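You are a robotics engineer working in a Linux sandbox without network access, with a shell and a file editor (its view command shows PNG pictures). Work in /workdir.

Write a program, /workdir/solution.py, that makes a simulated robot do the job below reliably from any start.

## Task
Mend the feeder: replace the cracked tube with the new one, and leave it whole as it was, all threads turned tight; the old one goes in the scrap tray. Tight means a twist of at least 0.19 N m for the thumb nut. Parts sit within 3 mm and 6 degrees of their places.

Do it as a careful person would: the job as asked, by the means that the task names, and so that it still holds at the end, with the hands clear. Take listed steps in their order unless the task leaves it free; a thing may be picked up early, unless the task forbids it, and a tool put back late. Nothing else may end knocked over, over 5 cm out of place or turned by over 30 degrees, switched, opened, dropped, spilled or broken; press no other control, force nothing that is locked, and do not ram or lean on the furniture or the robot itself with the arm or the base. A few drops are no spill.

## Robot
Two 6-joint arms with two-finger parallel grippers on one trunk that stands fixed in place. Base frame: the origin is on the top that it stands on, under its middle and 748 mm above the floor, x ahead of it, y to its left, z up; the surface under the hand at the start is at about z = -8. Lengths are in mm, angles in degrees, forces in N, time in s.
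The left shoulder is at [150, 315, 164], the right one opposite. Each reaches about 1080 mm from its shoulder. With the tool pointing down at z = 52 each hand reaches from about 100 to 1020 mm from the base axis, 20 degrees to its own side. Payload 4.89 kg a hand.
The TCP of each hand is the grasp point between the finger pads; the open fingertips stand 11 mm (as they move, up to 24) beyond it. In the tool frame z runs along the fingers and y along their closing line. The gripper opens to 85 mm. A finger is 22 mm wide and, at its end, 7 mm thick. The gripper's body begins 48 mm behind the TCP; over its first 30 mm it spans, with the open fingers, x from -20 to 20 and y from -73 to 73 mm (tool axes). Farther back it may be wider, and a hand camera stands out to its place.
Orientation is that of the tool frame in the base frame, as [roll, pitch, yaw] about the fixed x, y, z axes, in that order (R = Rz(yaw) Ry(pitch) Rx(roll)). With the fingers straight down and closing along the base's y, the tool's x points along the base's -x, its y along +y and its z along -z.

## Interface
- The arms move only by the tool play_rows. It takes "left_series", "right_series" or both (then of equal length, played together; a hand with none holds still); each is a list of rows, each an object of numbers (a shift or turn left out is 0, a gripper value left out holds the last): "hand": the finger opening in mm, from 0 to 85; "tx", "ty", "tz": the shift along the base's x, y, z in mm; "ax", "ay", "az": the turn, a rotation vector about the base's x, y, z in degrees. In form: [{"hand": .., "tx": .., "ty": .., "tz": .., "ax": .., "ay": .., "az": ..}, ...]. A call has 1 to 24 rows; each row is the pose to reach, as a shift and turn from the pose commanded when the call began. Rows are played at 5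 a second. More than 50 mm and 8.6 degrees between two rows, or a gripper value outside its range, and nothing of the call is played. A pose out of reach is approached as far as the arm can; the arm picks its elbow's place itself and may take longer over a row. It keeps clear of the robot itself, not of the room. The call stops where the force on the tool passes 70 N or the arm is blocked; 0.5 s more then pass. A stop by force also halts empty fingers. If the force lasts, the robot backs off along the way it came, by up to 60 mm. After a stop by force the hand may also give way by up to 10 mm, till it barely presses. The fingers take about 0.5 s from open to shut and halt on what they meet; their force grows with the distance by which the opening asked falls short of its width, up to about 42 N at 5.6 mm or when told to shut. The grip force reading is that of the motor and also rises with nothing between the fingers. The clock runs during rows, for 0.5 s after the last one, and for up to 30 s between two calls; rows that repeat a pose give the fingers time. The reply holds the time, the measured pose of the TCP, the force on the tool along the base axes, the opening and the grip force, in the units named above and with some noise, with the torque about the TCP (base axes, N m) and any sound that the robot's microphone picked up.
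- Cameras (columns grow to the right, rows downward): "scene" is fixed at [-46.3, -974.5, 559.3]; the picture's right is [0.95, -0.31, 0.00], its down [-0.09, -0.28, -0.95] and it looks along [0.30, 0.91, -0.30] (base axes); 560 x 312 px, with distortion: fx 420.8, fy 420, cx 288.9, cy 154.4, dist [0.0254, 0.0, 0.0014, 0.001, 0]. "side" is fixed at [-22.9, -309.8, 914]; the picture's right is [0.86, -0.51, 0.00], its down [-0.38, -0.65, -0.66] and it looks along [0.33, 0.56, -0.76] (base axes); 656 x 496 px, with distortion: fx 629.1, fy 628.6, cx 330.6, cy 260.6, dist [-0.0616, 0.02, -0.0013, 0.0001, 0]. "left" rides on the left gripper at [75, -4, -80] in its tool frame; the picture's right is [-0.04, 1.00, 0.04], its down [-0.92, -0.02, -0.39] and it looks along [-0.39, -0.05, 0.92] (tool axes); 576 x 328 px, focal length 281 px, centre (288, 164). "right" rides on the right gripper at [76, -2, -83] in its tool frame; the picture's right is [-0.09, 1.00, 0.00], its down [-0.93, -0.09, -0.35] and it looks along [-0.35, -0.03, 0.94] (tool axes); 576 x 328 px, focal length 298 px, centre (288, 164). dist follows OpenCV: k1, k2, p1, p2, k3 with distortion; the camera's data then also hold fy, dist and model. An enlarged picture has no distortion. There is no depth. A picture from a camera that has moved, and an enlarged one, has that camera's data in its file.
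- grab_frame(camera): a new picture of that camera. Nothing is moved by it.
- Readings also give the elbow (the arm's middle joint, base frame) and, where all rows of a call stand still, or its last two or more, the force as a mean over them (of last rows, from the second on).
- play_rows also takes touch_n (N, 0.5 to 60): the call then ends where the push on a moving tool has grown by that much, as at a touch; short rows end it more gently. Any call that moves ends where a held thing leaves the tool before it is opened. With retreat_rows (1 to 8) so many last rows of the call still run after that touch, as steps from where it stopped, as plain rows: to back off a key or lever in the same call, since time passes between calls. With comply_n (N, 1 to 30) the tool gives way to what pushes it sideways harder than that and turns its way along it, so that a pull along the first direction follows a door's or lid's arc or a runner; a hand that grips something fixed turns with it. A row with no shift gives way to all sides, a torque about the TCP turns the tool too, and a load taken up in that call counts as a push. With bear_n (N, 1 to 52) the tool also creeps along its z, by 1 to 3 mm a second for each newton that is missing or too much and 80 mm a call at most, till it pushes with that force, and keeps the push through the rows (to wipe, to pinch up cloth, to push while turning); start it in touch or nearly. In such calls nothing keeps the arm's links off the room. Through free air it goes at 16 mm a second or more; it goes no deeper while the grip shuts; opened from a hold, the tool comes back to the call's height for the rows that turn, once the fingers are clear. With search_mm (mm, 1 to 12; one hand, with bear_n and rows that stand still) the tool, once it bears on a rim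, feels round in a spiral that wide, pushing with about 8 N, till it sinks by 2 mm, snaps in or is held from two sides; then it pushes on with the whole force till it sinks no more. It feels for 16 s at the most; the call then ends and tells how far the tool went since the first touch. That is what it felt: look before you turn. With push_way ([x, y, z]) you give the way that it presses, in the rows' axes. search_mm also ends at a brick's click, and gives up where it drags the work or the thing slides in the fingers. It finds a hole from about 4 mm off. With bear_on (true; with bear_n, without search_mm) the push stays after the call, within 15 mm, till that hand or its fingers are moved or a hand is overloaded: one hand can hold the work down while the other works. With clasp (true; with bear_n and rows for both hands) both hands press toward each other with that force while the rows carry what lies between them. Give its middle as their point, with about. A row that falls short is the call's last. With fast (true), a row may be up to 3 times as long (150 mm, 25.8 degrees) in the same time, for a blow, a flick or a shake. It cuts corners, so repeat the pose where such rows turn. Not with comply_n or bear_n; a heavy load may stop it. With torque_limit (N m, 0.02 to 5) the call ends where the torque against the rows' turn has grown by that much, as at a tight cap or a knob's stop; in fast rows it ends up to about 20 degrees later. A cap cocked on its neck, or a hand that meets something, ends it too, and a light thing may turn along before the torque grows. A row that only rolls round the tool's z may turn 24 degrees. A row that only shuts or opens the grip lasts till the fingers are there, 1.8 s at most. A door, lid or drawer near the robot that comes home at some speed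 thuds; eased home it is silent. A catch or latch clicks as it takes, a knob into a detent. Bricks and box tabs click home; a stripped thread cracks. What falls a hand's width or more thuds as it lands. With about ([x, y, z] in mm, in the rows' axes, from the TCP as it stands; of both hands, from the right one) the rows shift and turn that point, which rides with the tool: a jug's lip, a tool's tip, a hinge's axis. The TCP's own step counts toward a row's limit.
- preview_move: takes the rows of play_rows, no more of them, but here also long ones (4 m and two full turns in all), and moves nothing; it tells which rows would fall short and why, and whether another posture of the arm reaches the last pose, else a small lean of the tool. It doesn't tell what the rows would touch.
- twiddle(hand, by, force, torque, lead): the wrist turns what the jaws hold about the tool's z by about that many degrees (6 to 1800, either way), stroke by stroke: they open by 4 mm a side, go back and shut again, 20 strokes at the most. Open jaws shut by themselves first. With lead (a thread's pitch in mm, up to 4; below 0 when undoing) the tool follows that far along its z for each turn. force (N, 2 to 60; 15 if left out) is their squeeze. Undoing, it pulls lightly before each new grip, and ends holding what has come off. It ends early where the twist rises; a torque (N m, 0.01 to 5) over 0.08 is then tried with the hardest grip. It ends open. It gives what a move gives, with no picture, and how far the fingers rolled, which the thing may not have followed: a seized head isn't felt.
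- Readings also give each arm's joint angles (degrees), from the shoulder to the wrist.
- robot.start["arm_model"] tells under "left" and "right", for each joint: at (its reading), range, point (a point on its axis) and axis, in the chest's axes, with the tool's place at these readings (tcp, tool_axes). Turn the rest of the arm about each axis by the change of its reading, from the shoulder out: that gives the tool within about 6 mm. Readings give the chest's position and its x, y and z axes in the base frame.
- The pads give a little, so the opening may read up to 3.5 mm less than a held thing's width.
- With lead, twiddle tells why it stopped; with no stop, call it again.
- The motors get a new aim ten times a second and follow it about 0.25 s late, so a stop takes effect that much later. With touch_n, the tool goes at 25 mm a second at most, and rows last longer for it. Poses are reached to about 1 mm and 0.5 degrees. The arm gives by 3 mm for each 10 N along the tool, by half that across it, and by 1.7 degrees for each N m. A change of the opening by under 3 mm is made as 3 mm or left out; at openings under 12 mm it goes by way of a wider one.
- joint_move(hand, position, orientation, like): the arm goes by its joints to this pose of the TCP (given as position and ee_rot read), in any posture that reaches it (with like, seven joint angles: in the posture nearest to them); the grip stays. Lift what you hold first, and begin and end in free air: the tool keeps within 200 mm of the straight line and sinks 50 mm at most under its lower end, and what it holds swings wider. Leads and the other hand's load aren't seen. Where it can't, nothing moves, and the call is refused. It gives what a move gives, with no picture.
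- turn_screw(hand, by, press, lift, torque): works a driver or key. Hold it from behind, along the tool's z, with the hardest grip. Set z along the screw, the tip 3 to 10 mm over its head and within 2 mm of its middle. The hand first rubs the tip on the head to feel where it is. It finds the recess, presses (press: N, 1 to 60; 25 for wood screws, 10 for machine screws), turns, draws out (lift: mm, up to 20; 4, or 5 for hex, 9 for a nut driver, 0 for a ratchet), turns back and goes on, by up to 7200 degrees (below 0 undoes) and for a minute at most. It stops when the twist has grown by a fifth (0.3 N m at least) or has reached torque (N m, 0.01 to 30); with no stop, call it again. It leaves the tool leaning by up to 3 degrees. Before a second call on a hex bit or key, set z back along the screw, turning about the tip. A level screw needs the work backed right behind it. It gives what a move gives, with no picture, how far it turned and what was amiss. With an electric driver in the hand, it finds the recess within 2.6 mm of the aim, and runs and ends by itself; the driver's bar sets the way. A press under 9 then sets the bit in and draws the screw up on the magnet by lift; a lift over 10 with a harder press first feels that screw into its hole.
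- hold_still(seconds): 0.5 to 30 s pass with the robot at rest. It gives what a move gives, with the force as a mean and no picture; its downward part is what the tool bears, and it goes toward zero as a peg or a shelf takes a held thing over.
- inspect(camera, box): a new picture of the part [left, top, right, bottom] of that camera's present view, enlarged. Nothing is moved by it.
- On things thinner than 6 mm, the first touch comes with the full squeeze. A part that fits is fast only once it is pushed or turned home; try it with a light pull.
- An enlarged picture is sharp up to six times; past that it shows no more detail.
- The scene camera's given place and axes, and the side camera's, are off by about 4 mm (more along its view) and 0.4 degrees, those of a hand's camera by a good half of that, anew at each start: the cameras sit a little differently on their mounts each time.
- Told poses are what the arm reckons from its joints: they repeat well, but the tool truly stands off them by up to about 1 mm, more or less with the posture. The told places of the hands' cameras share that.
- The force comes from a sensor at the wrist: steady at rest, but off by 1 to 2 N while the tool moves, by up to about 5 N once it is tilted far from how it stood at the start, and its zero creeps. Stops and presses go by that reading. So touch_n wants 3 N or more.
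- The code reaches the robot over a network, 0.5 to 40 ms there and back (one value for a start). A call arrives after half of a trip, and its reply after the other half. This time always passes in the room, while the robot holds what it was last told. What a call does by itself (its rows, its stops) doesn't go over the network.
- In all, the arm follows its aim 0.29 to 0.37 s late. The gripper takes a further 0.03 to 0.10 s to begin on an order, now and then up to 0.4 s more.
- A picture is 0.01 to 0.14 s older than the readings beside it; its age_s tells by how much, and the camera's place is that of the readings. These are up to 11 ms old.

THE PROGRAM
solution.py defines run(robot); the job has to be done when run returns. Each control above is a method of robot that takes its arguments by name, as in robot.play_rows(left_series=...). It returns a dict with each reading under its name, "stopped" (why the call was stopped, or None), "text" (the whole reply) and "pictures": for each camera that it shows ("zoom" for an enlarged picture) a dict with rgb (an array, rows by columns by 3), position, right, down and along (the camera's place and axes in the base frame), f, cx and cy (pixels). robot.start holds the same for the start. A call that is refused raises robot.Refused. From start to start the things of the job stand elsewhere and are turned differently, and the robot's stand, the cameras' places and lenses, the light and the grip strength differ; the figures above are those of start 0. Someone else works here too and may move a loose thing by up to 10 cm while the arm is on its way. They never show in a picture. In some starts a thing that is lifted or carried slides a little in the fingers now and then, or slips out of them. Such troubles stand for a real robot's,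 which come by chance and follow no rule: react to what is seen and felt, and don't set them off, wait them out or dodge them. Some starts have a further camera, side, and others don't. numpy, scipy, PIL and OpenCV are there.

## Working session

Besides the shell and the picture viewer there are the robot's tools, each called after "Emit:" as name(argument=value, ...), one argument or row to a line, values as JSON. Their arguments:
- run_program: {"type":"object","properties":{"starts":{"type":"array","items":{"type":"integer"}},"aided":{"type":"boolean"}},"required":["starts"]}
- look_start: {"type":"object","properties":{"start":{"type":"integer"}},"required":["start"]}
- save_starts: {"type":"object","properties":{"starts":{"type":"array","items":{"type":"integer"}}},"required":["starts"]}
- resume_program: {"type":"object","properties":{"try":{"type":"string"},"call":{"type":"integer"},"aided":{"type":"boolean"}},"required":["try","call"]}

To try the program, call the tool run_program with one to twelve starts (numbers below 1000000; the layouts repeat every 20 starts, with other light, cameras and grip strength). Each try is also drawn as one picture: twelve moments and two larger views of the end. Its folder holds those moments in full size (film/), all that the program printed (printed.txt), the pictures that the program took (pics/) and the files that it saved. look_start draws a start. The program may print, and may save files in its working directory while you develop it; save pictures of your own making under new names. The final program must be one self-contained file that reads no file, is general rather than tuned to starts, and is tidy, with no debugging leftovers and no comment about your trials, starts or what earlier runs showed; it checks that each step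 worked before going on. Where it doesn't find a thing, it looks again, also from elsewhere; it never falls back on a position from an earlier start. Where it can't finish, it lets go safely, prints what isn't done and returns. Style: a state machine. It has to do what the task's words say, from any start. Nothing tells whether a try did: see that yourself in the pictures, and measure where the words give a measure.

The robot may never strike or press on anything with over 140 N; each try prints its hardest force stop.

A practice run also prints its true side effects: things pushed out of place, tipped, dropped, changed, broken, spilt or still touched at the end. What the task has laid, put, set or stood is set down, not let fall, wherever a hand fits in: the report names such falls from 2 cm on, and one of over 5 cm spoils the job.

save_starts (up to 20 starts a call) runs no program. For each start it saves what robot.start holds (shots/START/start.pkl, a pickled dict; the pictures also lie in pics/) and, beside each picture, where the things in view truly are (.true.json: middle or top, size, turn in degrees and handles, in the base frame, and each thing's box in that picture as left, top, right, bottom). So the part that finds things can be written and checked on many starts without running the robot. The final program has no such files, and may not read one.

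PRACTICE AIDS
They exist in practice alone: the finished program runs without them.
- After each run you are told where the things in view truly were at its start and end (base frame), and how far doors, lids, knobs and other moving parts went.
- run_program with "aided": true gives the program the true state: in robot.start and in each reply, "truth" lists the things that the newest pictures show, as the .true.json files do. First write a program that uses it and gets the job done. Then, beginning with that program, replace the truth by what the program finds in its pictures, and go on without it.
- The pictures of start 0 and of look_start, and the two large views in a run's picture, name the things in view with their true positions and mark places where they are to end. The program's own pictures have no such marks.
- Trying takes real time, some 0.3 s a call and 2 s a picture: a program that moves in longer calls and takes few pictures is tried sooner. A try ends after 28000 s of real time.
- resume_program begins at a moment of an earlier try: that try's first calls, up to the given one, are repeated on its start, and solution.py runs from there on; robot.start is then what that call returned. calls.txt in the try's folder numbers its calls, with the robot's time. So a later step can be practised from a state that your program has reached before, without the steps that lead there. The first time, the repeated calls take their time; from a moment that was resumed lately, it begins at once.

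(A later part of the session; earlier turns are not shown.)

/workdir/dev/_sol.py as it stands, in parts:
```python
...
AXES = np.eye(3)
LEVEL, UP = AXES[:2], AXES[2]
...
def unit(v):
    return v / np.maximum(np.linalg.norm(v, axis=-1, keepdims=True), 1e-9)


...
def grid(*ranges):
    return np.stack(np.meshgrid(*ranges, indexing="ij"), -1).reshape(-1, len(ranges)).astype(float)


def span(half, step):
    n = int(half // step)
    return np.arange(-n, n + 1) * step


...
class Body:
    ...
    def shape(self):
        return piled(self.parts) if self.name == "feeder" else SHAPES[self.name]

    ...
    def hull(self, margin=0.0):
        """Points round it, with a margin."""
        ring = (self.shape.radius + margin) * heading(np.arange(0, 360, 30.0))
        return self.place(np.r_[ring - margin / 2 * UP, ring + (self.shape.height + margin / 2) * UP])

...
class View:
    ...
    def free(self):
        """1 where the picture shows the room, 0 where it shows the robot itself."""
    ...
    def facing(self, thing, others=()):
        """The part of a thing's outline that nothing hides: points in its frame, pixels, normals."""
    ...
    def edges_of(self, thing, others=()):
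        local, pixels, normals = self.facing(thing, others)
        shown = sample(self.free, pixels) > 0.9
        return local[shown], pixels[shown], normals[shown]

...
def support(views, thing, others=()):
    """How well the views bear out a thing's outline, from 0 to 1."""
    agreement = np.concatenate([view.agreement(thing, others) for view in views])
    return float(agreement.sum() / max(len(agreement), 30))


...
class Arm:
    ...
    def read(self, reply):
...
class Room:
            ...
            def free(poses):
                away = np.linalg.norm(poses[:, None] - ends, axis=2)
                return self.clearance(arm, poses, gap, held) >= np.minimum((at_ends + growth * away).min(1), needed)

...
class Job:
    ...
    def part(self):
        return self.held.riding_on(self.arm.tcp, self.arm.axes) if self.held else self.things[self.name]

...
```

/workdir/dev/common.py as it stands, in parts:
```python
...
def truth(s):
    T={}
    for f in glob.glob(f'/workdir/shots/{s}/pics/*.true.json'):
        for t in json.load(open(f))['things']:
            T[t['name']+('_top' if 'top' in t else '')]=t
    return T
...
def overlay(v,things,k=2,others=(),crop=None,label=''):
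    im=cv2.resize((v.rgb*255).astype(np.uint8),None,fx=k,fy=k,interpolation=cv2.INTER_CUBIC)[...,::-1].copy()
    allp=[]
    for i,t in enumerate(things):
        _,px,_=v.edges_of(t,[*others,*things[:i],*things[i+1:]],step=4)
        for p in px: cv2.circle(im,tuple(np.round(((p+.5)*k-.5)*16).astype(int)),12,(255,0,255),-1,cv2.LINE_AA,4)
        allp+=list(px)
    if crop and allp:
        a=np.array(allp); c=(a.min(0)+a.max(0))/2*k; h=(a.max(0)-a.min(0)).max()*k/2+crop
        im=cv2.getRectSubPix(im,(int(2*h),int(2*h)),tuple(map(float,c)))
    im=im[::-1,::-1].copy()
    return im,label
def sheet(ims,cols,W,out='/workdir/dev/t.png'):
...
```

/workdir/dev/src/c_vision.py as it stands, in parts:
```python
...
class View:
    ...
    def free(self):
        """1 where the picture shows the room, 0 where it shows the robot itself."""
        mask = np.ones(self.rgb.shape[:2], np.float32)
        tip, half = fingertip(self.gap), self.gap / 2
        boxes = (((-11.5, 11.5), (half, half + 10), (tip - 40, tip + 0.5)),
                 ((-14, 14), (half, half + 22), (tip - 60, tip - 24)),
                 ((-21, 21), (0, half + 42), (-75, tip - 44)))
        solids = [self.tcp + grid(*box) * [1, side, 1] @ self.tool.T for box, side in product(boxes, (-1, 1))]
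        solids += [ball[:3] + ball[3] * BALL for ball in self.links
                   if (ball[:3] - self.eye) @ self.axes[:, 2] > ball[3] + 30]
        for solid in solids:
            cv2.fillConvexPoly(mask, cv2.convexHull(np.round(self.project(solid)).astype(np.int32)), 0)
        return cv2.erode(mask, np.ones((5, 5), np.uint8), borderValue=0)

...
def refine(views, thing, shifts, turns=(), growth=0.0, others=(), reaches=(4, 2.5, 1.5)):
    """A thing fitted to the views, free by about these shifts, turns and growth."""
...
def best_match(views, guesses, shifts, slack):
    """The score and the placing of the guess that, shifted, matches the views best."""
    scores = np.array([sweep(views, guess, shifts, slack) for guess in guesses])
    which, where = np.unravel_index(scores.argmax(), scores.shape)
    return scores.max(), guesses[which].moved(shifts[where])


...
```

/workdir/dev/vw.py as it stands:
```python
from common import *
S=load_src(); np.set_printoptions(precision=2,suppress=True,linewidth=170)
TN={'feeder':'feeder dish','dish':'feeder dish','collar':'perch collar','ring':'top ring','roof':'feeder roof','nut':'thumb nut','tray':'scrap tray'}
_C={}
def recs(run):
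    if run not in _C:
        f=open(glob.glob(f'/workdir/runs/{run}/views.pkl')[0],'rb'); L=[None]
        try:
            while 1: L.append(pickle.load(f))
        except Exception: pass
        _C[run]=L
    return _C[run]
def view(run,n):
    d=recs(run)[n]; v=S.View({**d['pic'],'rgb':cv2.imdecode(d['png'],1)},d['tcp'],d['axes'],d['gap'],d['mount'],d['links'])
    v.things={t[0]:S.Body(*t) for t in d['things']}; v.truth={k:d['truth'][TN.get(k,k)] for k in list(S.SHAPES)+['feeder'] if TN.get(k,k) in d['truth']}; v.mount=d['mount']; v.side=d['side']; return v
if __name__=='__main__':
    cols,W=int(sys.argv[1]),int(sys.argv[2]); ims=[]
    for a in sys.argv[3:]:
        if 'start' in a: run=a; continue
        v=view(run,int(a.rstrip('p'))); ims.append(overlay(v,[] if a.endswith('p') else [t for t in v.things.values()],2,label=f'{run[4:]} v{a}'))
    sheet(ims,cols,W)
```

```bash
cd /workdir && dev/lg 010_start9 169 208 150 | grep -v settle; echo; dev/lg 010_start6 221 256 150 | grep -v settle
```

```text
 r#169 t295 r set_gap<grip n2 [190.4 -193.2 40.6 -79.9 45.1] g47.2 F[2. -1.2 -2.1] M-0.2 
STATE lift new tube #169 t295
 r#170 t297 r lift<<module> n3 [190.2 -193.4 75.4 -80. 45.1] g47.2 F[2. -1.2 -1.8] M-0.22 
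STATE mount new tube #170 t297
 r#171 t299 r travel<carry_over n9 [269.7 -52.1 269.5 -79.9 45.1] g47.2 F[1.6 -1.1 -1.9] M-0.17 
 r#172 t300 r travel<carry_over n2 [269.8 -53. 229.1 -79.9 45.1] g47.2 F[1.5 -0.9 -1.5] M-0.15 
 sight v30 0.91 feeder mid [271.6 -60.4 78.1] yaw 78 moved [0.4 -0.8 0.] TRUE [271, -60, 78] yaw -102.0
 gauge v31 new tube mid [270.8 -61.3 209.3] yaw -0 change(tool) [-0.8 -0.6 0.8] TRUE [271, -60, 210] yaw 110.0
 r#175 t305 r feel<mount n20 [270.1 -52. 130.2 -79.9 44.9] g47.2 F[2.5 -1.8 -1.6] M-0.23 
 r#176 t308 r feel<mount n12 [270.2 -51.4 71.2 -79.9 45.] g47.2 F[1.7 -1.6 -2.2] M-0.17 
 r#181 t313 r feel<mount n7 [270.8 -51.9 62.2 -79.9 44.9] g47.2 F[1.8 -2.1 -1.1] M-0.21 STOP 6: the force 
 gauge v32 new tube mid [271.2 -60.3 42.3] lean 0.5 yaw -0 change(tool) [-0. -0.5 0.] TRUE [271, -58, 43] yaw 110.0
 r#183 t314 r mount<<module> n1 [270.8 -51.5 67.8 -79.9 45.2] g47.2 F[2.1 -1. -1.5] M-0.24 
 r#188 t319 r feel<mount n6 [272.7 -51.3 62.4 -80. 45.4] g47.2 F[0.4 -1.6 -0.9] M-0.15 STOP 4: the force 
 gauge v33 new tube mid [272.9 -59.3 42.6] lean 0.8 yaw -0 change(tool) [0.5 0. -0.5] TRUE [273, -58, 43] yaw 110.0 tilt 1
 r#190 t320 r mount<<module> n1 [272.4 -51.3 67.7 -80. 44.9] g47.2 F[1.3 -1.2 -2.] M-0.15 
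 r#195 t325 r feel<mount n6 [271.5 -51.7 61.5 -80. 45.1] g47.2 F[0.5 -3.8 -2.5] M-0.17 STOP 5: the force 
 gauge v34 new tube mid [271.8 -59.4 41.7] lean 0.5 yaw -0 change(tool) [0.1 0.1 -0.1] TRUE [272, -58, 42] yaw 110.0
 r#197 t326 r mount<<module> n1 [270.9 -50.5 68.2 -80. 44.9] g47.2 F[2.1 -1.6 -2.3] M-0.22 
 r#202 t331 r feel<mount n6 [269.7 -50.2 62.4 -79.9 45.4] g47.2 F[2.7 -2.5 -1.2] M-0.2 STOP 5: the force 
 gauge v35 new tube mid [270.2 -58. 42.6] lean 0.4 yaw -0 change(tool) [-0. 0.1 0.] TRUE [270, -57, 43] yaw 110.0
 r#204 t332 r mount<<module> n1 [269.8 -50.1 68.5 -79.9 44.9] g47.2 F[2.3 -1.1 -2.2] M-0.24 
 r#206 t335 r feel<mount n6 [269.6 -52. 57.2 -79.9 45.] g47.2 F[2.4 -1.1 -0.6] M-0.17 STOP 6: the force 
 gauge v36 new tube mid [270.1 -60. 37.4] lean 0.1 yaw 0 change(tool) [-0.2 -0.1 0.2] TRUE [270, -59, 38] yaw 110.0
STATE leave_mounted new tube #207 t335
 r#208 t336 r set_gap<release n2 [268.7 -51.3 56.9 -79.9 45.] g68.8 F[1.7 -1.3 -1.4] M-0.16 

STATE pick collar #221 t375
 r#222 t380 r travel<pick n20 [152. 134.1 252.1 194.4 45.] g82.6 F[1. -1.8 1.6] M-0.15 
 r#223 t382 r travel<pick n4 [131.8 160.9 268.4 223.8 45.1] g82.6 F[-0.6 -1.6 1.5] M-0.03 
 r#224 t384 r travel<pick n5 [131.9 160.4 91.8 223.8 45.1] g82.6 F[-2. -1.5 1.5] M0.09 
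 sight v56 0.79 collar mid [76.6 108.4 9.2] yaw 83 moved [-0.8 -0.3 0.] TRUE [77, 109, 10] yaw -96.0
 r#226 t389 r feel<pick n20 [80.4 112.5 21.8 222.8 45.1] g82.6 F[-0.8 -1.9 2.2] M-0.03 
 r#228 t391 r set_gap<grip n2 [80.4 112.4 21.9 222.4 45.1] g58.2 F[-0.4 -1.6 2.5] M-0.05 
STATE lift collar #228 t391
 r#229 t392 r lift<<module> n3 [80.2 112.3 56.8 222.3 45.1] g58.2 F[-1.6 -2. 0.5] M0.01 
STATE mount collar #229 t392
 r#230 t396 r travel<carry_over n13 [268.3 261.6 332.9 148.6 34.6] g58.2 F[2.2 -0.9 -1.2] M0.06 
 r#231 t399 r travel<carry_over n14 [303.3 49.4 238.1 46.4 44.9] g58.2 F[-0.7 2.3 -3.5] M-0.24 
 sight v57 0.81 feeder mid [306.4 52.9 96.3] yaw 87 moved [-0.6 -0.7 0.] TRUE [305, 54, 96] yaw -92.0
 gauge v58 collar mid [308.8 54.9 225.4] lean 0.3 yaw -92 change(tool) [-1.6 -0.2 1.6] TRUE [305, 53, 226] yaw 88.0 tilt 1
 r#234 t401 r feel<mount n3 [301.6 47.8 226.9 45.5 44.9] g58.2 F[-0.4 2.5 -3.3] M-0.22 
 r#236 t404 r feel<mount n20 [302.3 49.2 216. 45.5 45.4] g58.2 F[1.4 5.6 -3.5] M-0.21 STOP 7: the force 
 gauge v59 collar mid [308.1 54.5 203.3] lean 0.5 yaw -89 change(tool) [0. -0.2 -0.] TRUE [305, 53, 203] yaw 87.0
 r#238 t405 r mount<<module> n1 [301.9 47.9 222.7 45.5 45.] g58.2 F[0.2 2.9 -3.6] M-0.21 
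 r#243 t410 r feel<mount n20 [302.5 49.2 215.8 40.9 45.1] g58.2 F[1.9 5.7 -3.8] M-0.13 STOP 5: the force 
 gauge v60 collar mid [308.4 54.3 203.1] lean 0.1 yaw -93 change(tool) [0. 0.4 -0.] TRUE [305, 53, 203] yaw 82.0
 r#245 t411 r mount<<module> n1 [302. 47.6 222.2 40.9 45.] g58.2 F[-0.2 2.6 -3.8] M-0.25 
 r#250 t420 r feel<mount n20 [301.7 50.7 162.9 40.3 45.1] g58.2 F[1.8 3. -3.] M-0.29 
 r#251 t424 r feel<mount n20 [301.8 50.1 103.3 40.4 45.] g58.2 F[-0.1 2.9 -3.5] M-0.24 
 r#252 t426 r feel<mount n3 [301.9 50.1 99.7 40.4 45.1] g58.2 F[-0.7 2.8 -1.5] M-0.29 STOP 3: the force 
 gauge v61 collar mid [307.9 55.2 87.] yaw -93 change(tool) [-0.1 0. 0.1] TRUE [305, 53, 87] yaw 82.0
STATE leave_mounted collar #253 t426
 r#254 t427 r set_gap<release n2 [301.9 50. 99.7 40.4 45.1] g81.9 F[-0.6 2.9 -2.5] M-0.28 
 r#255 t429 r release<leave_mounted n5 [248.4 4. 169. 40.4 44.9] g81.9 F[0. 3.1 -3.1] M-0.26 
 sight v62 0.74 feeder mid [307.2 54. 96.3] yaw 87 moved [0.3 0.4 0.] TRUE [305, 54, 96] yaw -92.0
 seated True collar off [-0.3 -0.2 0.7] lean 0.7 rod [306.7 53.6 -2.3] TRUE [304, 53, 87] yaw 82.0
STATE choose collar #256 t429
 plan right short tube (([232.9, 168.7, 33.5, 70. , 45.]), ([306.7, 53.6, 92.]), 70)
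STATE aim short tube #256 t429
```

```bash
cd /workdir/dev && sed -i 's/,step=4)/)/' common.py && cat > g1.py <<'E'
from vw import *
ims=[]
for run,n in (('010_start12',22),('010_start12',57),('010_start12',45),('010_start9',86),('010_start6',58),('010_start6',69)):
    v=view(run,n); t=list(v.things.values())[-1]
    print(run,n,t.name,S.support([v],t))
    ims.append(overlay(v,[t],2,label=f'{run} {n}'))
sheet(ims,2,760)
E
python3 g1.py
```

```text
010_start12 22 short tube 0.5700404672892453
010_start12 57 short tube 0.5506100108875855
010_start12 45 new tube 0.447925478902194
010_start9 86 nut 0.09774510835082395
010_start6 58 collar 0.7677591913410153
010_start6 69 short tube 0.45377561518284276
```

View /workdir/dev/t.png

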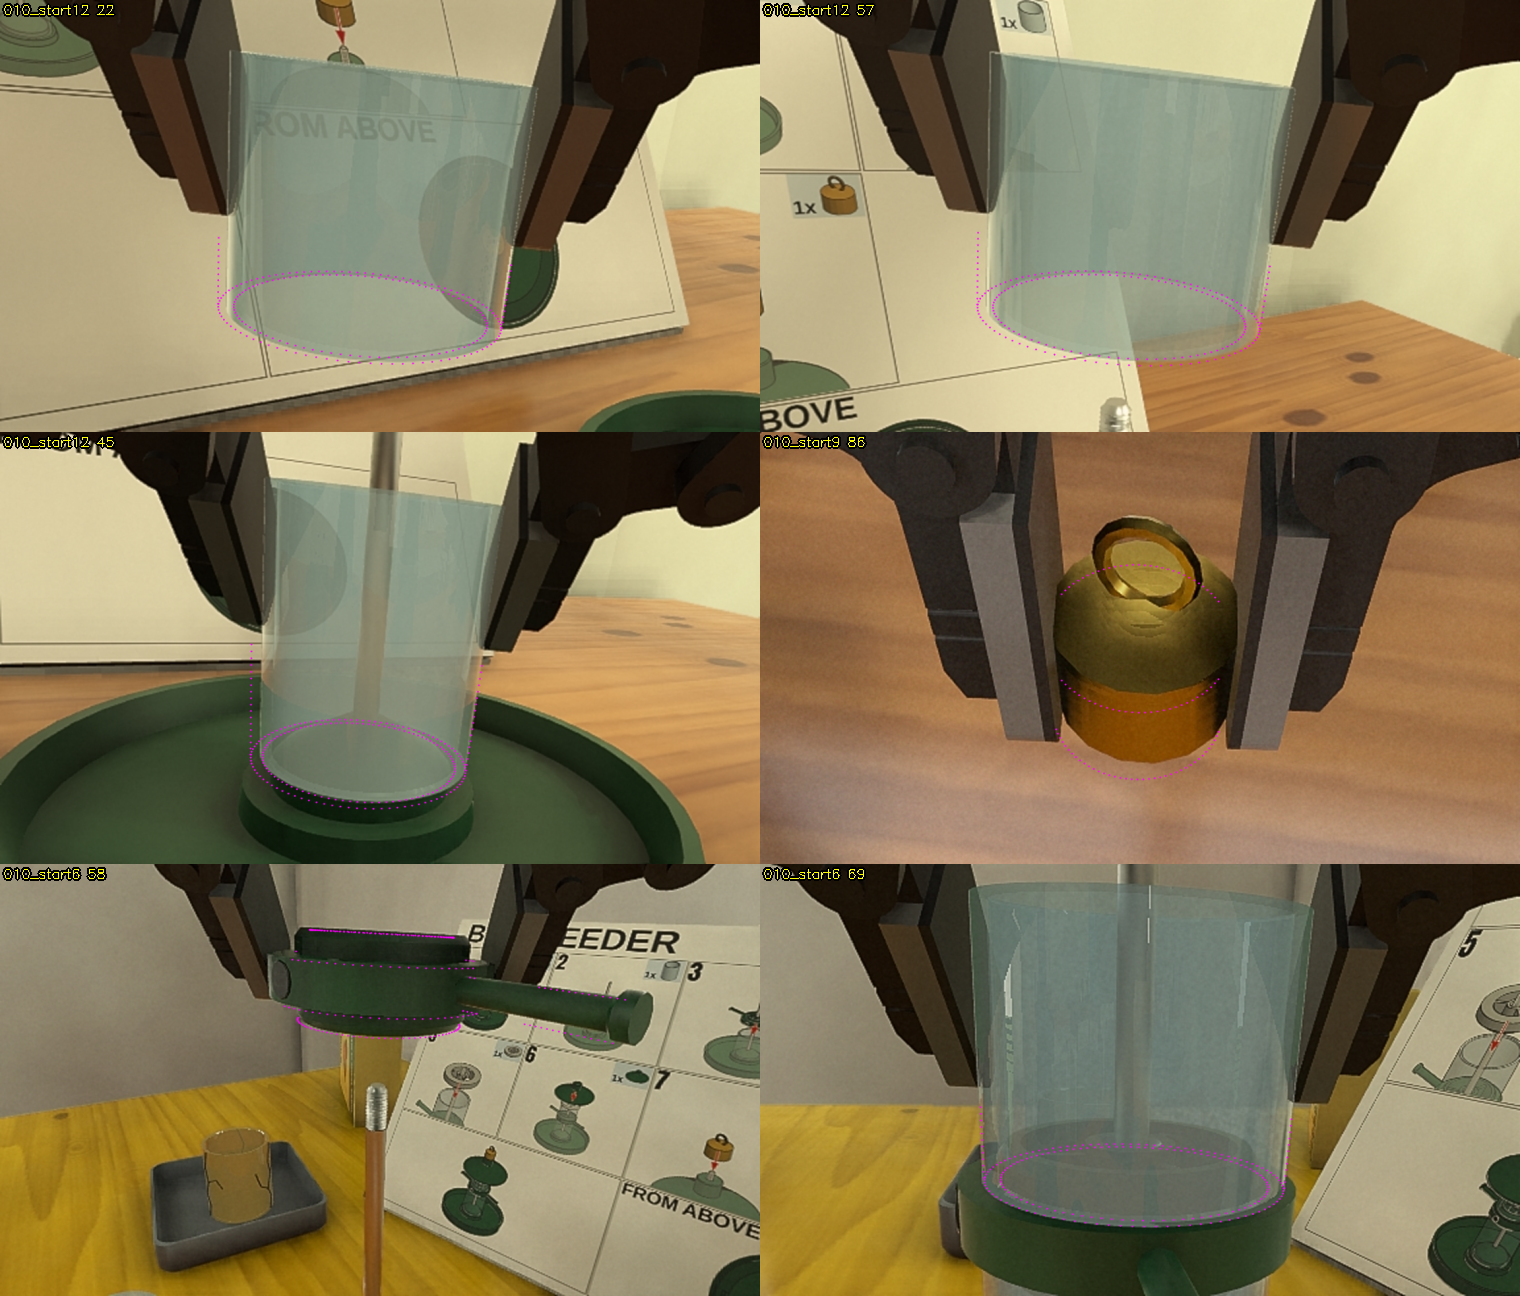

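```bash
cd /workdir/dev && cat > g1.py <<'E'
from vw import *
ims=[]
for run,n in (('010_start12',22),('010_start12',45),('010_start6',74),('010_start6',80)):
    v=view(run,n); t=list(v.things.values())[-1]
    print(run,n,t.name,v.gap,t.scale,v.mount,len(v.facing(t)[0]),len(v.edges_of(t)[0]))
    v.rgb=v.rgb*(0.5+0.5*v.free[...,None])
    ims.append(overlay(v,[t],2,label=f'{run} {n}'))
sheet(ims,2,600)
E
python3 g1.py; grep register ../runs/010*/log.txt | cut -c1-330
```

```text
010_start12 22 short tube 48.4 1.0193018759604398 [-0.14 -3.14  1.64 -0.03 -0.01 -0.05] 464 216
010_start12 45 new tube 47.2 1.0193018759604398 [-0.14 -3.14  1.64 -0.03 -0.01 -0.05] 464 228
010_start6 74 ring 57.9 1.1564007068154871 [ 0.71 -1.95  3.22  0.05  0.11 -0.23] 319 204
010_start6 80 roof 27.5 1.1564007068154871 [ 0.71 -1.95  3.22  0.05  0.11 -0.23] 282 162
../runs/010_start12/log.txt:  register [(1, 0.87), (2, 0.85)] [302.2 -12.1   1.3] 1.019 [[0.43, -0.21, 0.13, 0.04, 0.07, -0.02], [-0.37, 0.22, 0.26, 0.05, -0.13, -0.03]] TRUE [303.0, -14.0, 85.0] yaw -81.0 tilt 0
../runs/010_start12/log.txt:  register [(10, 0.9), (11, 0.88), (12, 0.77), (13, 0.75), (14, 0.86)] [303.5 -13.6  -1.5] 1.019 [[-0.14, -3.14, 1.64, -0.03, -0.01, -0.05]] TRUE [303.0, -14.0, 85.0] yaw -81.0 tilt 0
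../runs/010_start6/log.txt:  register [(1, 0.85), (2, 0.83)] [307.1  57.2  -0.6] 1.154 [[0.74, 0.2, 0.66, -0.1, 0.18, -0.12], [-0.75, -0.09, -0.87, 0.13, -0.2, -0.02]] TRUE [305.0, 54.0, 96.0] yaw -92.0 tilt 0
../runs/010_start6/log.txt:  register [(10, 0.87), (11, 0.85), (12, 0.71), (13, 0.72), (14, 0.88)] [305.7  53.9  -1.4] 1.148 [[-1.01, -2.62, 0.74, 0.19, -0.05, -0.1]] TRUE [305.0, 54.0, 96.0] yaw -92.0 tilt 0
../runs/010_start6/log.txt:  register [(50, 0.82), (51, 0.83), (52, 0.69), (53, 0.75), (54, 0.84)] [306.6  53.7  -2.3] 1.156 [[0.71, -1.95, 3.22, 0.05, 0.11, -0.23]] TRUE [305.0, 54.0, 96.0] yaw -92.0 tilt 0
../runs/010_start9/log.txt:  register [(1, 0.84), (2, 0.81)] [274.7 -60.6  -0.6] 0.995 [[0.3, 0.12, 0.13, -0.18, 0.02, -0.06], [-0.33, -0.09, -0.3, 0.02, -0.09, -0.04]] TRUE [272.0, -60.0, 78.0] yaw -102.0 tilt 0
../runs/010_start9/log.txt:  register [(10, 0.86), (11, 0.84), (12, 0.7), (13, 0.7), (14, 0.8)] [272.8 -60.2  -7.1] 1.0 [[1.8, -2.36, 2.8, -0.26, -0.03, -0.31]] TRUE [272.0, -60.0, 78.0] yaw -102.0 tilt 0
```

View /workdir/dev/t.png

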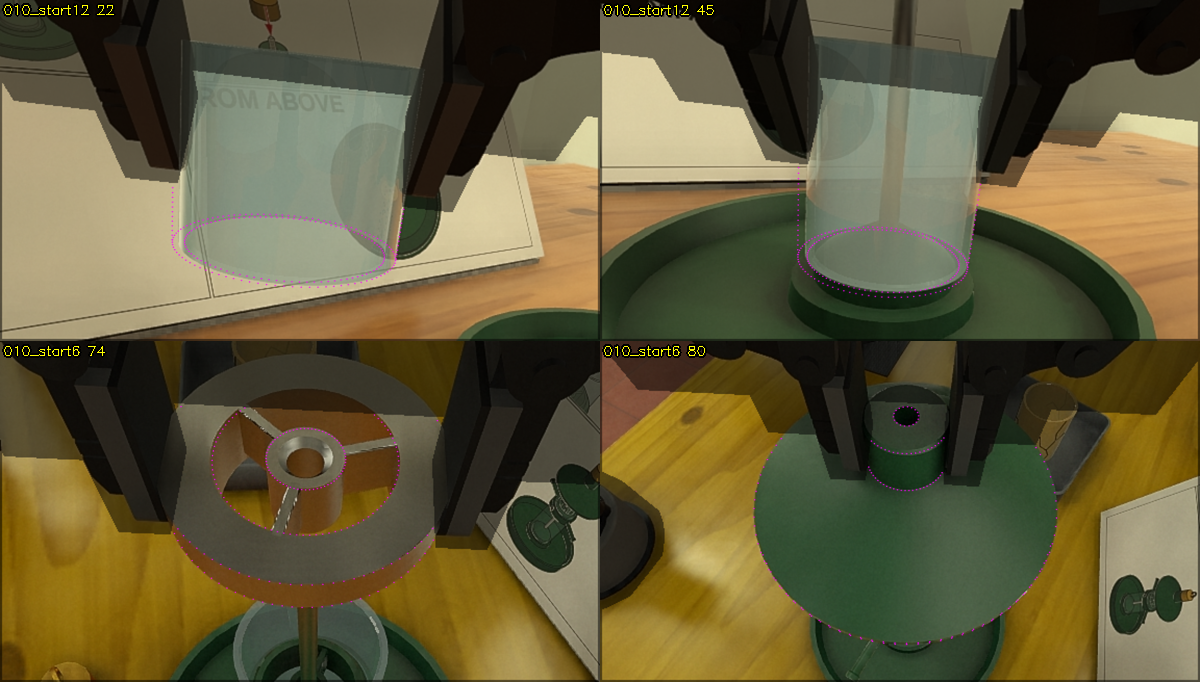

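```bash
cd /workdir/dev && python3 - <<'E'
import re
p='src/c_vision.py'; s=open(p).read()
s=s.replace("""                 ((-21, 21), (0, half + 42), (-75, tip - 44)))""","""                 ((-21, 21), (half, half + 42), (-75, tip - 44)),
                 ((-21, 21), (0, half), (-75, -44)))""")
open(p,'w').write(s)
E
cat > g1.py <<'E'
from vw import *
ims=[]
for run,n in (('010_start12',22),('010_start9',22),('010_start6',22)):
    v=view(run,n); t=list(v.things.values())[-1]
    _,px,_=v.edges_of(t); 
    im=overlay(v,[t],4)[0]; H,W=im.shape[:2]
    for q in (px[px[:,1]<np.median(px[:,1])][px[px[:,1]<np.median(px[:,1]),0].argmax()],px[px[:,1]<np.median(px[:,1])][px[px[:,1]<np.median(px[:,1]),0].argmin()]):
        c=cv2.getRectSubPix(im,(300,360),(float(W-q[0]*4),float(H-px[:,1].min()*4-150))); c=np.clip((c-c.mean((0,1)))*2.5+128,0,255).astype(np.uint8); ims.append((c,run))
sheet(ims,6,260)
for s in range(20):
    T=truth(s); print(s,[T[k]['size'] for k in ('feeder dish','new tube','feeder roof') if k in T])
E
python3 g1.py
```

```text
0 [[145.0, 142.0, 171.0], [48.0, 47.0, 56.0], [104.0, 104.0, 39.0]]
1 [[146.0, 142.0, 171.0], [48.0, 47.0, 56.0], [105.0, 105.0, 39.0]]
2 [[146.0, 142.0, 171.0], [48.0, 47.0, 56.0], [104.0, 104.0, 39.0]]
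3 [[148.0, 145.0, 175.0], [49.0, 47.0, 57.0], [106.0, 106.0, 40.0]]
4 [[158.0, 154.0, 186.0], [52.0, 51.0, 61.0], [114.0, 114.0, 43.0]]
5 [[160.0, 156.0, 189.0], [53.0, 51.0, 62.0], [115.0, 115.0, 43.0]]
6 [[166.0, 162.0, 196.0], [55.0, 53.0, 64.0], [119.0, 119.0, 45.0]]
7 [[147.0, 143.0, 173.0], [48.0, 47.0, 57.0], [105.0, 105.0, 40.0]]
8 [[155.0, 151.0, 182.0], [51.0, 49.0, 59.0], [111.0, 111.0, 42.0]]
9 [[145.0, 141.0, 170.0], [47.0, 46.0, 56.0], [104.0, 104.0, 39.0]]
10 [[146.0, 142.0, 172.0], [48.0, 47.0, 56.0], [105.0, 105.0, 39.0]]
11 [[154.0, 150.0, 182.0], [51.0, 49.0, 59.0], [111.0, 111.0, 42.0]]
12 [[148.0, 144.0, 174.0], [49.0, 47.0, 57.0], [106.0, 106.0, 40.0]]
13 [[145.0, 141.0, 171.0], [48.0, 46.0, 56.0], [104.0, 104.0, 39.0]]
14 [[160.0, 156.0, 188.0], [52.0, 51.0, 61.0], [115.0, 115.0, 43.0]]
15 [[146.0, 143.0, 172.0], [48.0, 47.0, 56.0], [105.0, 105.0, 39.0]]
16 [[161.0, 157.0, 190.0], [53.0, 52.0, 62.0], [116.0, 116.0, 43.0]]
17 [[154.0, 150.0, 182.0], [51.0, 49.0, 59.0], [111.0, 111.0, 42.0]]
18 [[164.0, 160.0, 193.0], [54.0, 52.0, 63.0], [117.0, 117.0, 44.0]]
19 [[151.0, 147.0, 178.0], [50.0, 48.0, 58.0], [108.0, 108.0, 41.0]]
```

View /workdir/dev/t.png

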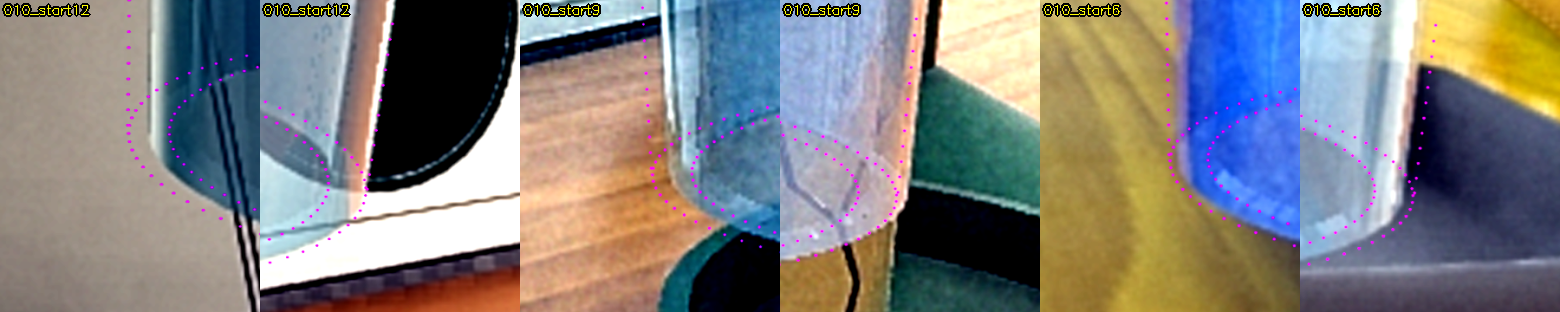

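```bash
cd /workdir; dev/lg 010_start12 668 683 130; dev/lg 010_start12 764 773 130; dev/lg 010_start9 30 34 130;  dev/lg 010_start6 30 36 130; dev/lg 010_start6 338 348 170
```

```text
STATE choose nut #668 t872
 seated False nut off [0.4 -0. -2.6] lean 7.5 rod [310.5 -5.8 -1.5] TRUE [310, -7, 175] yaw -139.0
 plan right nut (([309.3, -6.3, 185. , 18.2, 7.5]), ([210. , 75. , -1.5]), 18)
 r#669 t875 l employ<choose n7 [59.2 200.9 679.6 -40. -0.] g85.3 F[-0.6 -1.7 1.] M0.03 
STATE pick nut #669 t875
 r#670 t879 r travel<pick n17 [313.8 2.1 254.1 -119.8 7.6] g46.1 F[-1.2 -0.3 1.4] M0.04 
 sight v116 0.93 nut mid [309.1 -7. 174.3] lean 0.6 yaw -93 moved [-1.7 -1.2 1.4] TRUE [310, -7, 175] yaw -139.0
 r#672 t882 r feel<pick n14 [309.2 -7.4 186.8 -119.7 -0.] g46.1 F[-0.3 0.9 0.7] M0.01 
 r#673 t883 r settle<pick n1 [309.1 -7.4 186.8 -119.7 0.1] g46.1 F[-0.3 0.5 0.6] M0.02 
 r#674 t884 r set_gap<grip n2 [308.9 -7.4 187.1 -119.6 0.1] g23.9 F[-1.3 1. 0.6] M0.19 
STATE unscrew nut #674 t884
 r#675 t885 r nudge<bear n2 [308.9 -7.4 187. -119.6 -0.] g23.9 F[-5. -3.4 23.2] M0.06 
 r#676 t888 r roll<turn_nut n8 [310.2 -5.7 186.3 -78.8 -0.2] g23.9 F[0.3 2.5 19.1] M-0.51 
 r#677 t890 r roll<turn_nut n8 [310.3 -5.7 186.2 -118.7 -0.3] g23.9 F[-0.6 -0.7 18.4] M0.53 
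 r#678 t891 r nudge<bear n2 [310.3 -5.7 186.2 -118.9 -0.3] g23.9 F[-3.3 -5.2 34.] M0.34 
 r#679 t893 r roll<turn_nut n8 [310.6 -5.9 186.1 -78.1 -0.2] g23.7 F[-2.2 -4.3 31.7] M-0.13 
 r#680 t895 r roll<turn_nut n8 [310.1 -5.6 185.9 -118.2 -0.3] g23.9 F[-2.2 -2.8 31.6] M0.66 
 r#681 t896 r nudge<bear n2 [310.1 -5.5 185.9 -118.5 -0.3] g23.9 F[-3.6 -5.4 42.4] M0.52 
 r#682 t898 r roll<turn_nut n8 [310.6 -5.5 185.4 -78. -0.5] g23.7 F[-2.7 -1.5 40.9] M-0.12 
 r#683 t901 r roll<turn_nut n8 [310.2 -5.4 184.8 -118.4 -0.5] g23.9 F[-2.3 -1.8 38.2] M0.67 
 !! unscrew Trouble('the nut does not come loose')
STATE recover nut #683 t901
 r#764 t1024 r nudge<bear n2 [308.9 -4.6 185.4 -119.7 -0.6] g23.9 F[-6.4 -1.3 42.3] M0.46 
 r#765 t1026 r roll<turn_nut n8 [309.2 -4.6 185. -79. -0.5] g23.7 F[-3.7 -0.7 41.2] M-0.12 
 r#766 t1028 r roll<turn_nut n8 [308.7 -4.6 184.7 -120.3 -0.9] g23.7 F[-3.5 -0.3 40.5] M0.13 
 !! unscrew Trouble('the nut does not come loose')
STATE recover nut #766 t1028
 r#767 t1030 r nudge<bear n2 [308.4 -5.1 184.7 -120.6 -0.8] g23.7 F[2.4 3.9 4.6] M0.06 
 r#768 t1031 r nudge<bear n2 [308.4 -5.4 184.5 -120.6 -0.8] g23.7 F[-0.4 3.3 2.7] M0.05 
 r#769 t1032 r nudge<threaded n2 [308.3 -6.1 184.5 -120.6 -0.6] g23.7 F[-0.1 1.9 0.7] M0.06 
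 r#770 t1033 r nudge<threaded n2 [308.3 -6.1 184.5 -120.6 -0.6] g23.7 F[-1.3 -0.2 1.] M0.07 
STATE lift nut #770 t1033
 r#771 t1034 r lift<free_hand n3 [307.7 -6.7 213.4 -120.7 -0.1] g23.7 F[-0.5 0.1 -15.8] M0.01 
 plan right nut (([307.7, -6.7, 213.4, -120.7, -0.1]), ([335. , -150. , -1.5]), -121)
STATE put_aside nut #771 t1034
 r#772 t1036 r travel<carry_over n5 [334.3 -150.2 213.5 -120.6 -0.5] g23.7 F[-1.1 0.4 -15.4] M0.0 
 r#773 t1037 r travel<carry_over n4 [337.3 -149.2 184.5 -120.6 -1.5] g23.7 F[-1. -0.3 -14.] M0.02 STOP 4: the force 
 !! put_aside Trouble('the right arm was held up: STOP 4: the force on the tool passed its limit at 112 N (the readings are from a
 !! recover Trouble('the right arm was held up: STOP 4: the force on the tool passed its limit at 112 N (the readings are from aft
STATE recover nut #773 t1037
STATE lift nut #773 t1037
 r#30 t44 r set_gap<grip n2 [272.4 -59.8 179.3 -123.6 -0.2] g23.5 F[0.6 0. -0.2] M-0.05 
STATE unscrew nut #30 t44
 r#31 t45 r nudge<bear n2 [272.4 -59.3 178.4 -123.7 0.] g23.5 F[-4. -3.9 21.2] M-0.22 
 r#32 t48 r roll<turn_nut n8 [272.3 -59.2 178. -81.4 -0.1] g23.5 F[-3.1 -4.6 20.2] M-0.04 
 r#33 t49 r nudge<bear n2 [272.3 -59.2 178. -81.4 -0.1] g23.5 F[-0.1 -0.4 0.5] M-0.03 
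 r#34 t52 r roll<turn_nut n13 [272.5 -59.2 178.7 204.7 -0.1] g23.5 F[0.2 -0.1 0.1] M-0.02 
 r#30 t45 l set_gap<grip n2 [305.6 54.1 208.3 -202.5 -0.2] g27.2 F[0.2 0.4 0.2] M0.0 
STATE unscrew nut #30 t45
 r#31 t46 l nudge<bear n2 [305.6 54. 208.3 -202.5 -0.2] g27.2 F[-3.8 3.4 20.4] M0.0 
 r#32 t48 l roll<turn_nut n8 [305.6 54. 208.4 -160.6 -0.3] g27.2 F[-4.1 3.5 20.7] M-0.06 
 r#33 t49 l nudge<bear n2 [305.6 54. 208.4 -160.5 -0.3] g27.2 F[-0.9 0.6 3.] M-0.02 
 r#34 t50 l nudge<bear n2 [305.6 54. 208.4 -160.5 -0.3] g27.2 F[-0.2 0.1 0.4] M-0.02 
 r#35 t54 l roll<turn_nut n13 [305.7 54.4 209.4 125.5 -0.3] g27.2 F[0. 0.1 -0.3] M-0.05 
 r#36 t55 l nudge<threaded n2 [305.7 54.4 209.4 125.5 -0.3] g27.2 F[0.7 -0.2 -9.2] M-0.01 
 r#338 t540 r settle<pick n1 [186.6 124.3 24.5 89.9 0.2] g49.3 F[-0.1 -0.5 -0.2] M0.0 
 r#339 t542 r set_gap<grip n2 [186.7 124.5 24.7 89.9 -0.2] g27.2 F[0.2 -1. -0.3] M0.0 
STATE lift nut #339 t542
 r#340 t544 r lift<<module> n3 [186.7 124.1 59.4 89.9 -0.3] g27.2 F[0.5 -0.5 -0.8] M-0.01 
STATE mount nut #340 t544
 !! play_shifts Trouble('the part slipped out of the fingers')
 !! mount Trouble('the part slipped out of the fingers')
STATE recover nut #341 t545
STATE review nut #341 t545
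 r#342 t549 r travel<withdraw n16 [309.8 -229.6 670. 0. -14.7] g85.1 F[0.7 -1.2 -0.4] M-0.03 
 r#343 t552 l man_lookouts<review n7 [309.9 230.8 670.4 0. -16.9] g85.1 F[-1. 0.5 -0.1] M0.04 
 sight v85 0.81 feeder mid [306.7 53.3 96.3] yaw 87 moved [0.2 -0.4 0.] TRUE [305, 54, 96] yaw -92.0
 sight v86 0.78 tray mid [351. 293.4 12.1] yaw -14 moved [-1.9 -3.5 0.] 
 sight v87 0.83 cracked tube mid [355.8 293.4 34.] yaw 87 moved [1. 1. 0.] TRUE [354, 293, 34] yaw -92.0
 sight v88 0.70 nut mid [305.4 44.2 198.6] yaw 87 moved [-1.1 -9.4 0.] TRUE [192, 141, 12] yaw -94.0 tilt 86
 sight v89 0.66 nut mid [304.6 58.1 198.6] yaw 87 moved [-1.9 4.5 0.] TRUE [192, 141, 12] yaw -94.0 tilt 86
STATE choose nut #348 t552
 plan right nut (([305.4, 44.2, 208.9, 70. , 0.]), ([210. , 150. , -2.3]), 70)
```

```bash
cd /workdir/dev && cat >> src/c_vision.py <<'E'
def in_fingers(view, part):
    """How a held part sits: as it was, unless it has clearly slid or swung between the pads."""
    across = view.tool[:, 1]
    kept = refine([view], part, [across, unit(np.cross(across, part.middle - view.eye))], reaches=(6, 4, 2.5, 1.5))
    _, slid = best_match([view], [kept.moved(rotation=angle * across) for angle in span(21, 3)],
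                         grid(span(3, 1), span(15, 1)) @ [np.cross(across, UP), UP], 1)
    slid = refine([view], slid, 2 * AXES, [3 * across], reaches=(6, 4, 2.5, 1.5))
    moved = np.linalg.norm(slid.hull() - kept.hull(), axis=1).max() > 2
    return slid if moved and support([view], slid) > support([view], kept) + 0.15 else kept


E
cat > g2.py <<'E'
from vw import *
import re
rng=np.random.default_rng(1)
for run in sys.argv[1:]:
    seen={}
    for l in open(f'/workdir/runs/{run}/log.txt'):
        m=re.match(r'  gauge v(\d+)',l)
        if not m: continue
        n=int(m[1]); v=view(run,n); t=list(v.things.values())[-1]; T=np.array(v.truth[t.name]['centre'])
        if np.linalg.norm(t.middle-T)>2.5 or seen.get(t.name,0)>2: continue
        seen[t.name]=seen.get(t.name,0)+1
        sup=[]; s0=S.support
        S.support=lambda *a:(sup.append(s0(*a)),sup[-1])[1]
        r=S.in_fingers(v,t); S.support=s0
        out=f"{n:3} {t.name[:6]:6} {S.support([v],r):.2f} {np.round(sup,2)} ch {np.linalg.norm(r.middle-t.middle):.1f}/{r.lean:.0f} |"
        for dz,ang in ((3,0),(6,5),(10,-10)):
            q=S.in_fingers(v,t.moved(dz*S.UP,ang*v.tool[:,1])); out+=f" {np.linalg.norm((q.at-r.at)[:2]):.1f},{(q.at-r.at)[2]:.1f}/{q.lean:.0f}"
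        print(out)
E
python3 g2.py 010_start12 010_start6 010_start9
```

```text
 16 nut    0.84 [0.85 0.84] ch 0.8/0 | 1.1,-1.8/0 1.1,-1.7/0 1.1,-1.7/0
 18 roof   0.88 [] ch 0.7/0 | 0.7,-1.0/0 0.6,-1.0/0 0.7,-1.0/0
 20 ring   0.92 [] ch 0.6/0 | 0.7,-0.7/0 0.7,-0.7/0 0.7,-0.7/0
 22 short  0.65 [0.78 0.65] ch 0.6/0 | 2.9,-0.2/1 2.9,-0.2/1 2.9,-0.2/1
 24 collar 0.86 [0.79 0.86] ch 0.1/0 | 2.5,-1.4/2 2.3,-1.4/2 0.3,0.0/0
 27 cracke 0.89 [] ch 0.7/0 | 0.1,0.2/1 0.0,0.3/1 0.1,0.2/1
 31 new tu 0.73 [0.77 0.73] ch 0.8/0 | 3.0,-0.0/1 3.0,-0.0/1 3.0,-0.0/1
 44 new tu 0.62 [] ch 0.4/0 | 1.0,-0.2/1 1.1,-0.2/1 1.1,-0.2/1
 51 collar 0.80 [0.87 0.8 ] ch 0.2/0 | 3.5,-1.7/2 3.8,-1.3/1 1.1,-0.2/0
 52 collar 0.77 [0.75 0.77] ch 0.3/0 | 3.2,-1.7/2 3.8,-1.6/2 1.1,-0.3/0
 57 short  0.68 [0.76 0.68] ch 0.8/0 | 3.4,-0.1/0 3.6,-0.5/1 3.6,-0.5/1
 87 short  0.74 [] ch 0.7/0 | 0.5,-0.0/0 3.1,-0.2/2 1.1,-0.2/2
 93 ring   0.89 [] ch 0.7/0 | 0.7,-0.7/0 0.6,-0.6/0 0.6,-0.7/0
 94 ring   0.76 [] ch 0.4/0 | 0.6,-0.7/0 0.6,-0.7/0 0.6,-0.7/0
 99 roof   0.86 [] ch 0.8/0 | 0.5,-1.1/0 0.6,-1.2/0 0.5,-1.1/0
100 roof   0.78 [] ch 0.1/0 | 0.6,-1.4/0 0.4,-3.0/3 0.6,-1.3/0
105 nut    0.83 [0.84 0.83] ch 0.6/0 | 1.2,-1.8/0 1.2,-1.9/0 1.1,-1.8/0
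106 nut    0.81 [] ch 0.1/0 | 1.2,-1.3/4 0.8,-1.3/0 0.8,-1.3/0
 16 nut    0.82 [] ch 0.4/0 | 1.2,1.9/0 0.4,-0.7/0 0.5,-0.9/0
 18 roof   0.90 [] ch 0.7/0 | 0.4,-1.1/1 0.4,-1.7/1 0.4,-1.1/1
 20 ring   0.92 [] ch 0.6/0 | 0.1,-0.1/0 0.2,-0.2/0 0.2,-0.2/0
 22 short  0.49 [0.47 0.49] ch 0.9/0 | 2.6,1.5/3 3.1,1.5/4 3.1,1.5/4
 24 collar 0.79 [0.77 0.79] ch 0.8/0 | 2.2,-0.2/0 2.2,-0.2/0 2.4,-0.2/0
 27 cracke 0.75 [] ch 0.7/0 | 1.4,0.4/1 1.8,1.9/5 1.3,0.2/0
 31 new tu 0.51 [0.42 0.51] ch 0.8/0 | 1.8,1.9/5 2.7,2.4/8 2.2,2.6/7
 32 new tu 0.41 [0.52 0.41] ch 1.3/0 | 2.3,2.1/6 2.9,2.5/8 2.5,2.5/8
 58 collar 0.82 [] ch 0.6/0 | 0.3,1.6/0 0.1,0.0/0 0.1,0.0/0
 66 short  0.43 [] ch 0.6/0 | 0.4,0.2/0 1.3,-0.1/1 0.5,0.2/0
 74 ring   0.86 [] ch 0.3/0 | 0.7,2.5/0 0.7,0.7/0 0.7,0.7/0
 75 ring   0.73 [] ch 0.2/1 | 0.5,1.0/1 0.6,1.1/1 0.6,1.1/1
 80 roof   0.88 [] ch 0.2/0 | 0.0,0.3/0 0.0,0.3/0 0.0,0.3/0
 81 roof   0.79 [0.8  0.79] ch 0.4/0 | 0.8,2.5/0 0.6,0.8/1 0.6,0.8/1
 16 nut    0.78 [] ch 0.6/0 | 0.3,-0.3/0 0.3,-0.4/0 0.3,-0.3/0
 18 roof   0.81 [0.82 0.81] ch 1.0/0 | 0.2,-0.5/0 0.3,-0.5/0 0.3,-0.4/0
 20 ring   0.91 [] ch 0.9/0 | 0.1,-0.1/0 0.1,-0.1/0 0.1,-0.1/0
 22 short  0.52 [0.53 0.52] ch 0.7/0 | 0.1,0.0/0 1.2,1.5/5 3.1,0.8/7
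 24 collar 0.74 [] ch 1.5/1 | 0.1,0.0/1 2.7,-0.1/1 2.6,-0.1/1
 27 cracke 0.79 [] ch 1.4/0 | 0.8,0.2/1 0.8,0.1/1 0.8,0.1/1
 31 new tu 0.49 [0.47 0.49] ch 0.7/0 | 3.2,1.3/11 0.6,2.3/7 5.0,1.5/11
 32 new tu 0.30 [0.43 0.3 ] ch 0.5/0 | 0.9,0.6/1 0.7,2.1/6 0.6,2.4/7
 33 new tu 0.46 [] ch 0.6/1 | 1.4,-0.1/1 1.4,-0.1/1 1.4,-0.1/1
 41 collar 0.73 [0.73 0.73] ch 1.4/0 | 2.5,0.2/1 2.3,-0.2/1 2.1,-0.0/1
 42 collar 0.71 [] ch 0.9/0 | 1.0,0.7/2 2.1,0.6/3 1.9,0.6/3
 48 short  0.50 [] ch 0.2/0 | 1.4,-0.0/0 0.7,0.0/0 2.5,-0.3/1
 49 short  0.43 [0.48 0.43] ch 0.1/0 | 4.6,1.4/6 4.9,1.0/7 5.3,1.4/6
 54 ring   0.87 [] ch 1.0/0 | 0.2,0.3/0 0.2,0.3/0 0.2,0.3/0
 55 ring   0.75 [] ch 0.1/0 | 0.3,0.6/0 0.3,0.6/0 0.3,0.6/0
 60 roof   0.85 [] ch 0.3/0 | 0.2,-0.2/1 0.2,-0.2/1 0.2,-0.2/1
 61 roof   0.78 [] ch 0.2/0 | 0.1,0.3/1 0.1,0.3/1 0.1,0.3/1
 66 nut    0.78 [] ch 0.5/0 | 0.6,-0.6/0 0.5,-0.5/0 0.5,-0.5/0
 67 nut    0.76 [0.59 0.76] ch 0.7/0 | 5.0,-11.0/19 2.8,-7.5/19 0.5,-0.8/0
```

```bash
cd /workdir/dev && cat > g1.py <<'E'
from vw import *
ims=[]
for run,n in (('010_start6',22),('010_start6',31),('010_start9',31),('010_start9',49)):
    v=view(run,n); t=list(v.things.values())[-1]
    ims.append(overlay(v,[S.in_fingers(v,t)],3,crop=40,label=f'{run} {n}'))
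sheet(ims,2,640)
E
python3 g1.py
```

```text
(no output)
```

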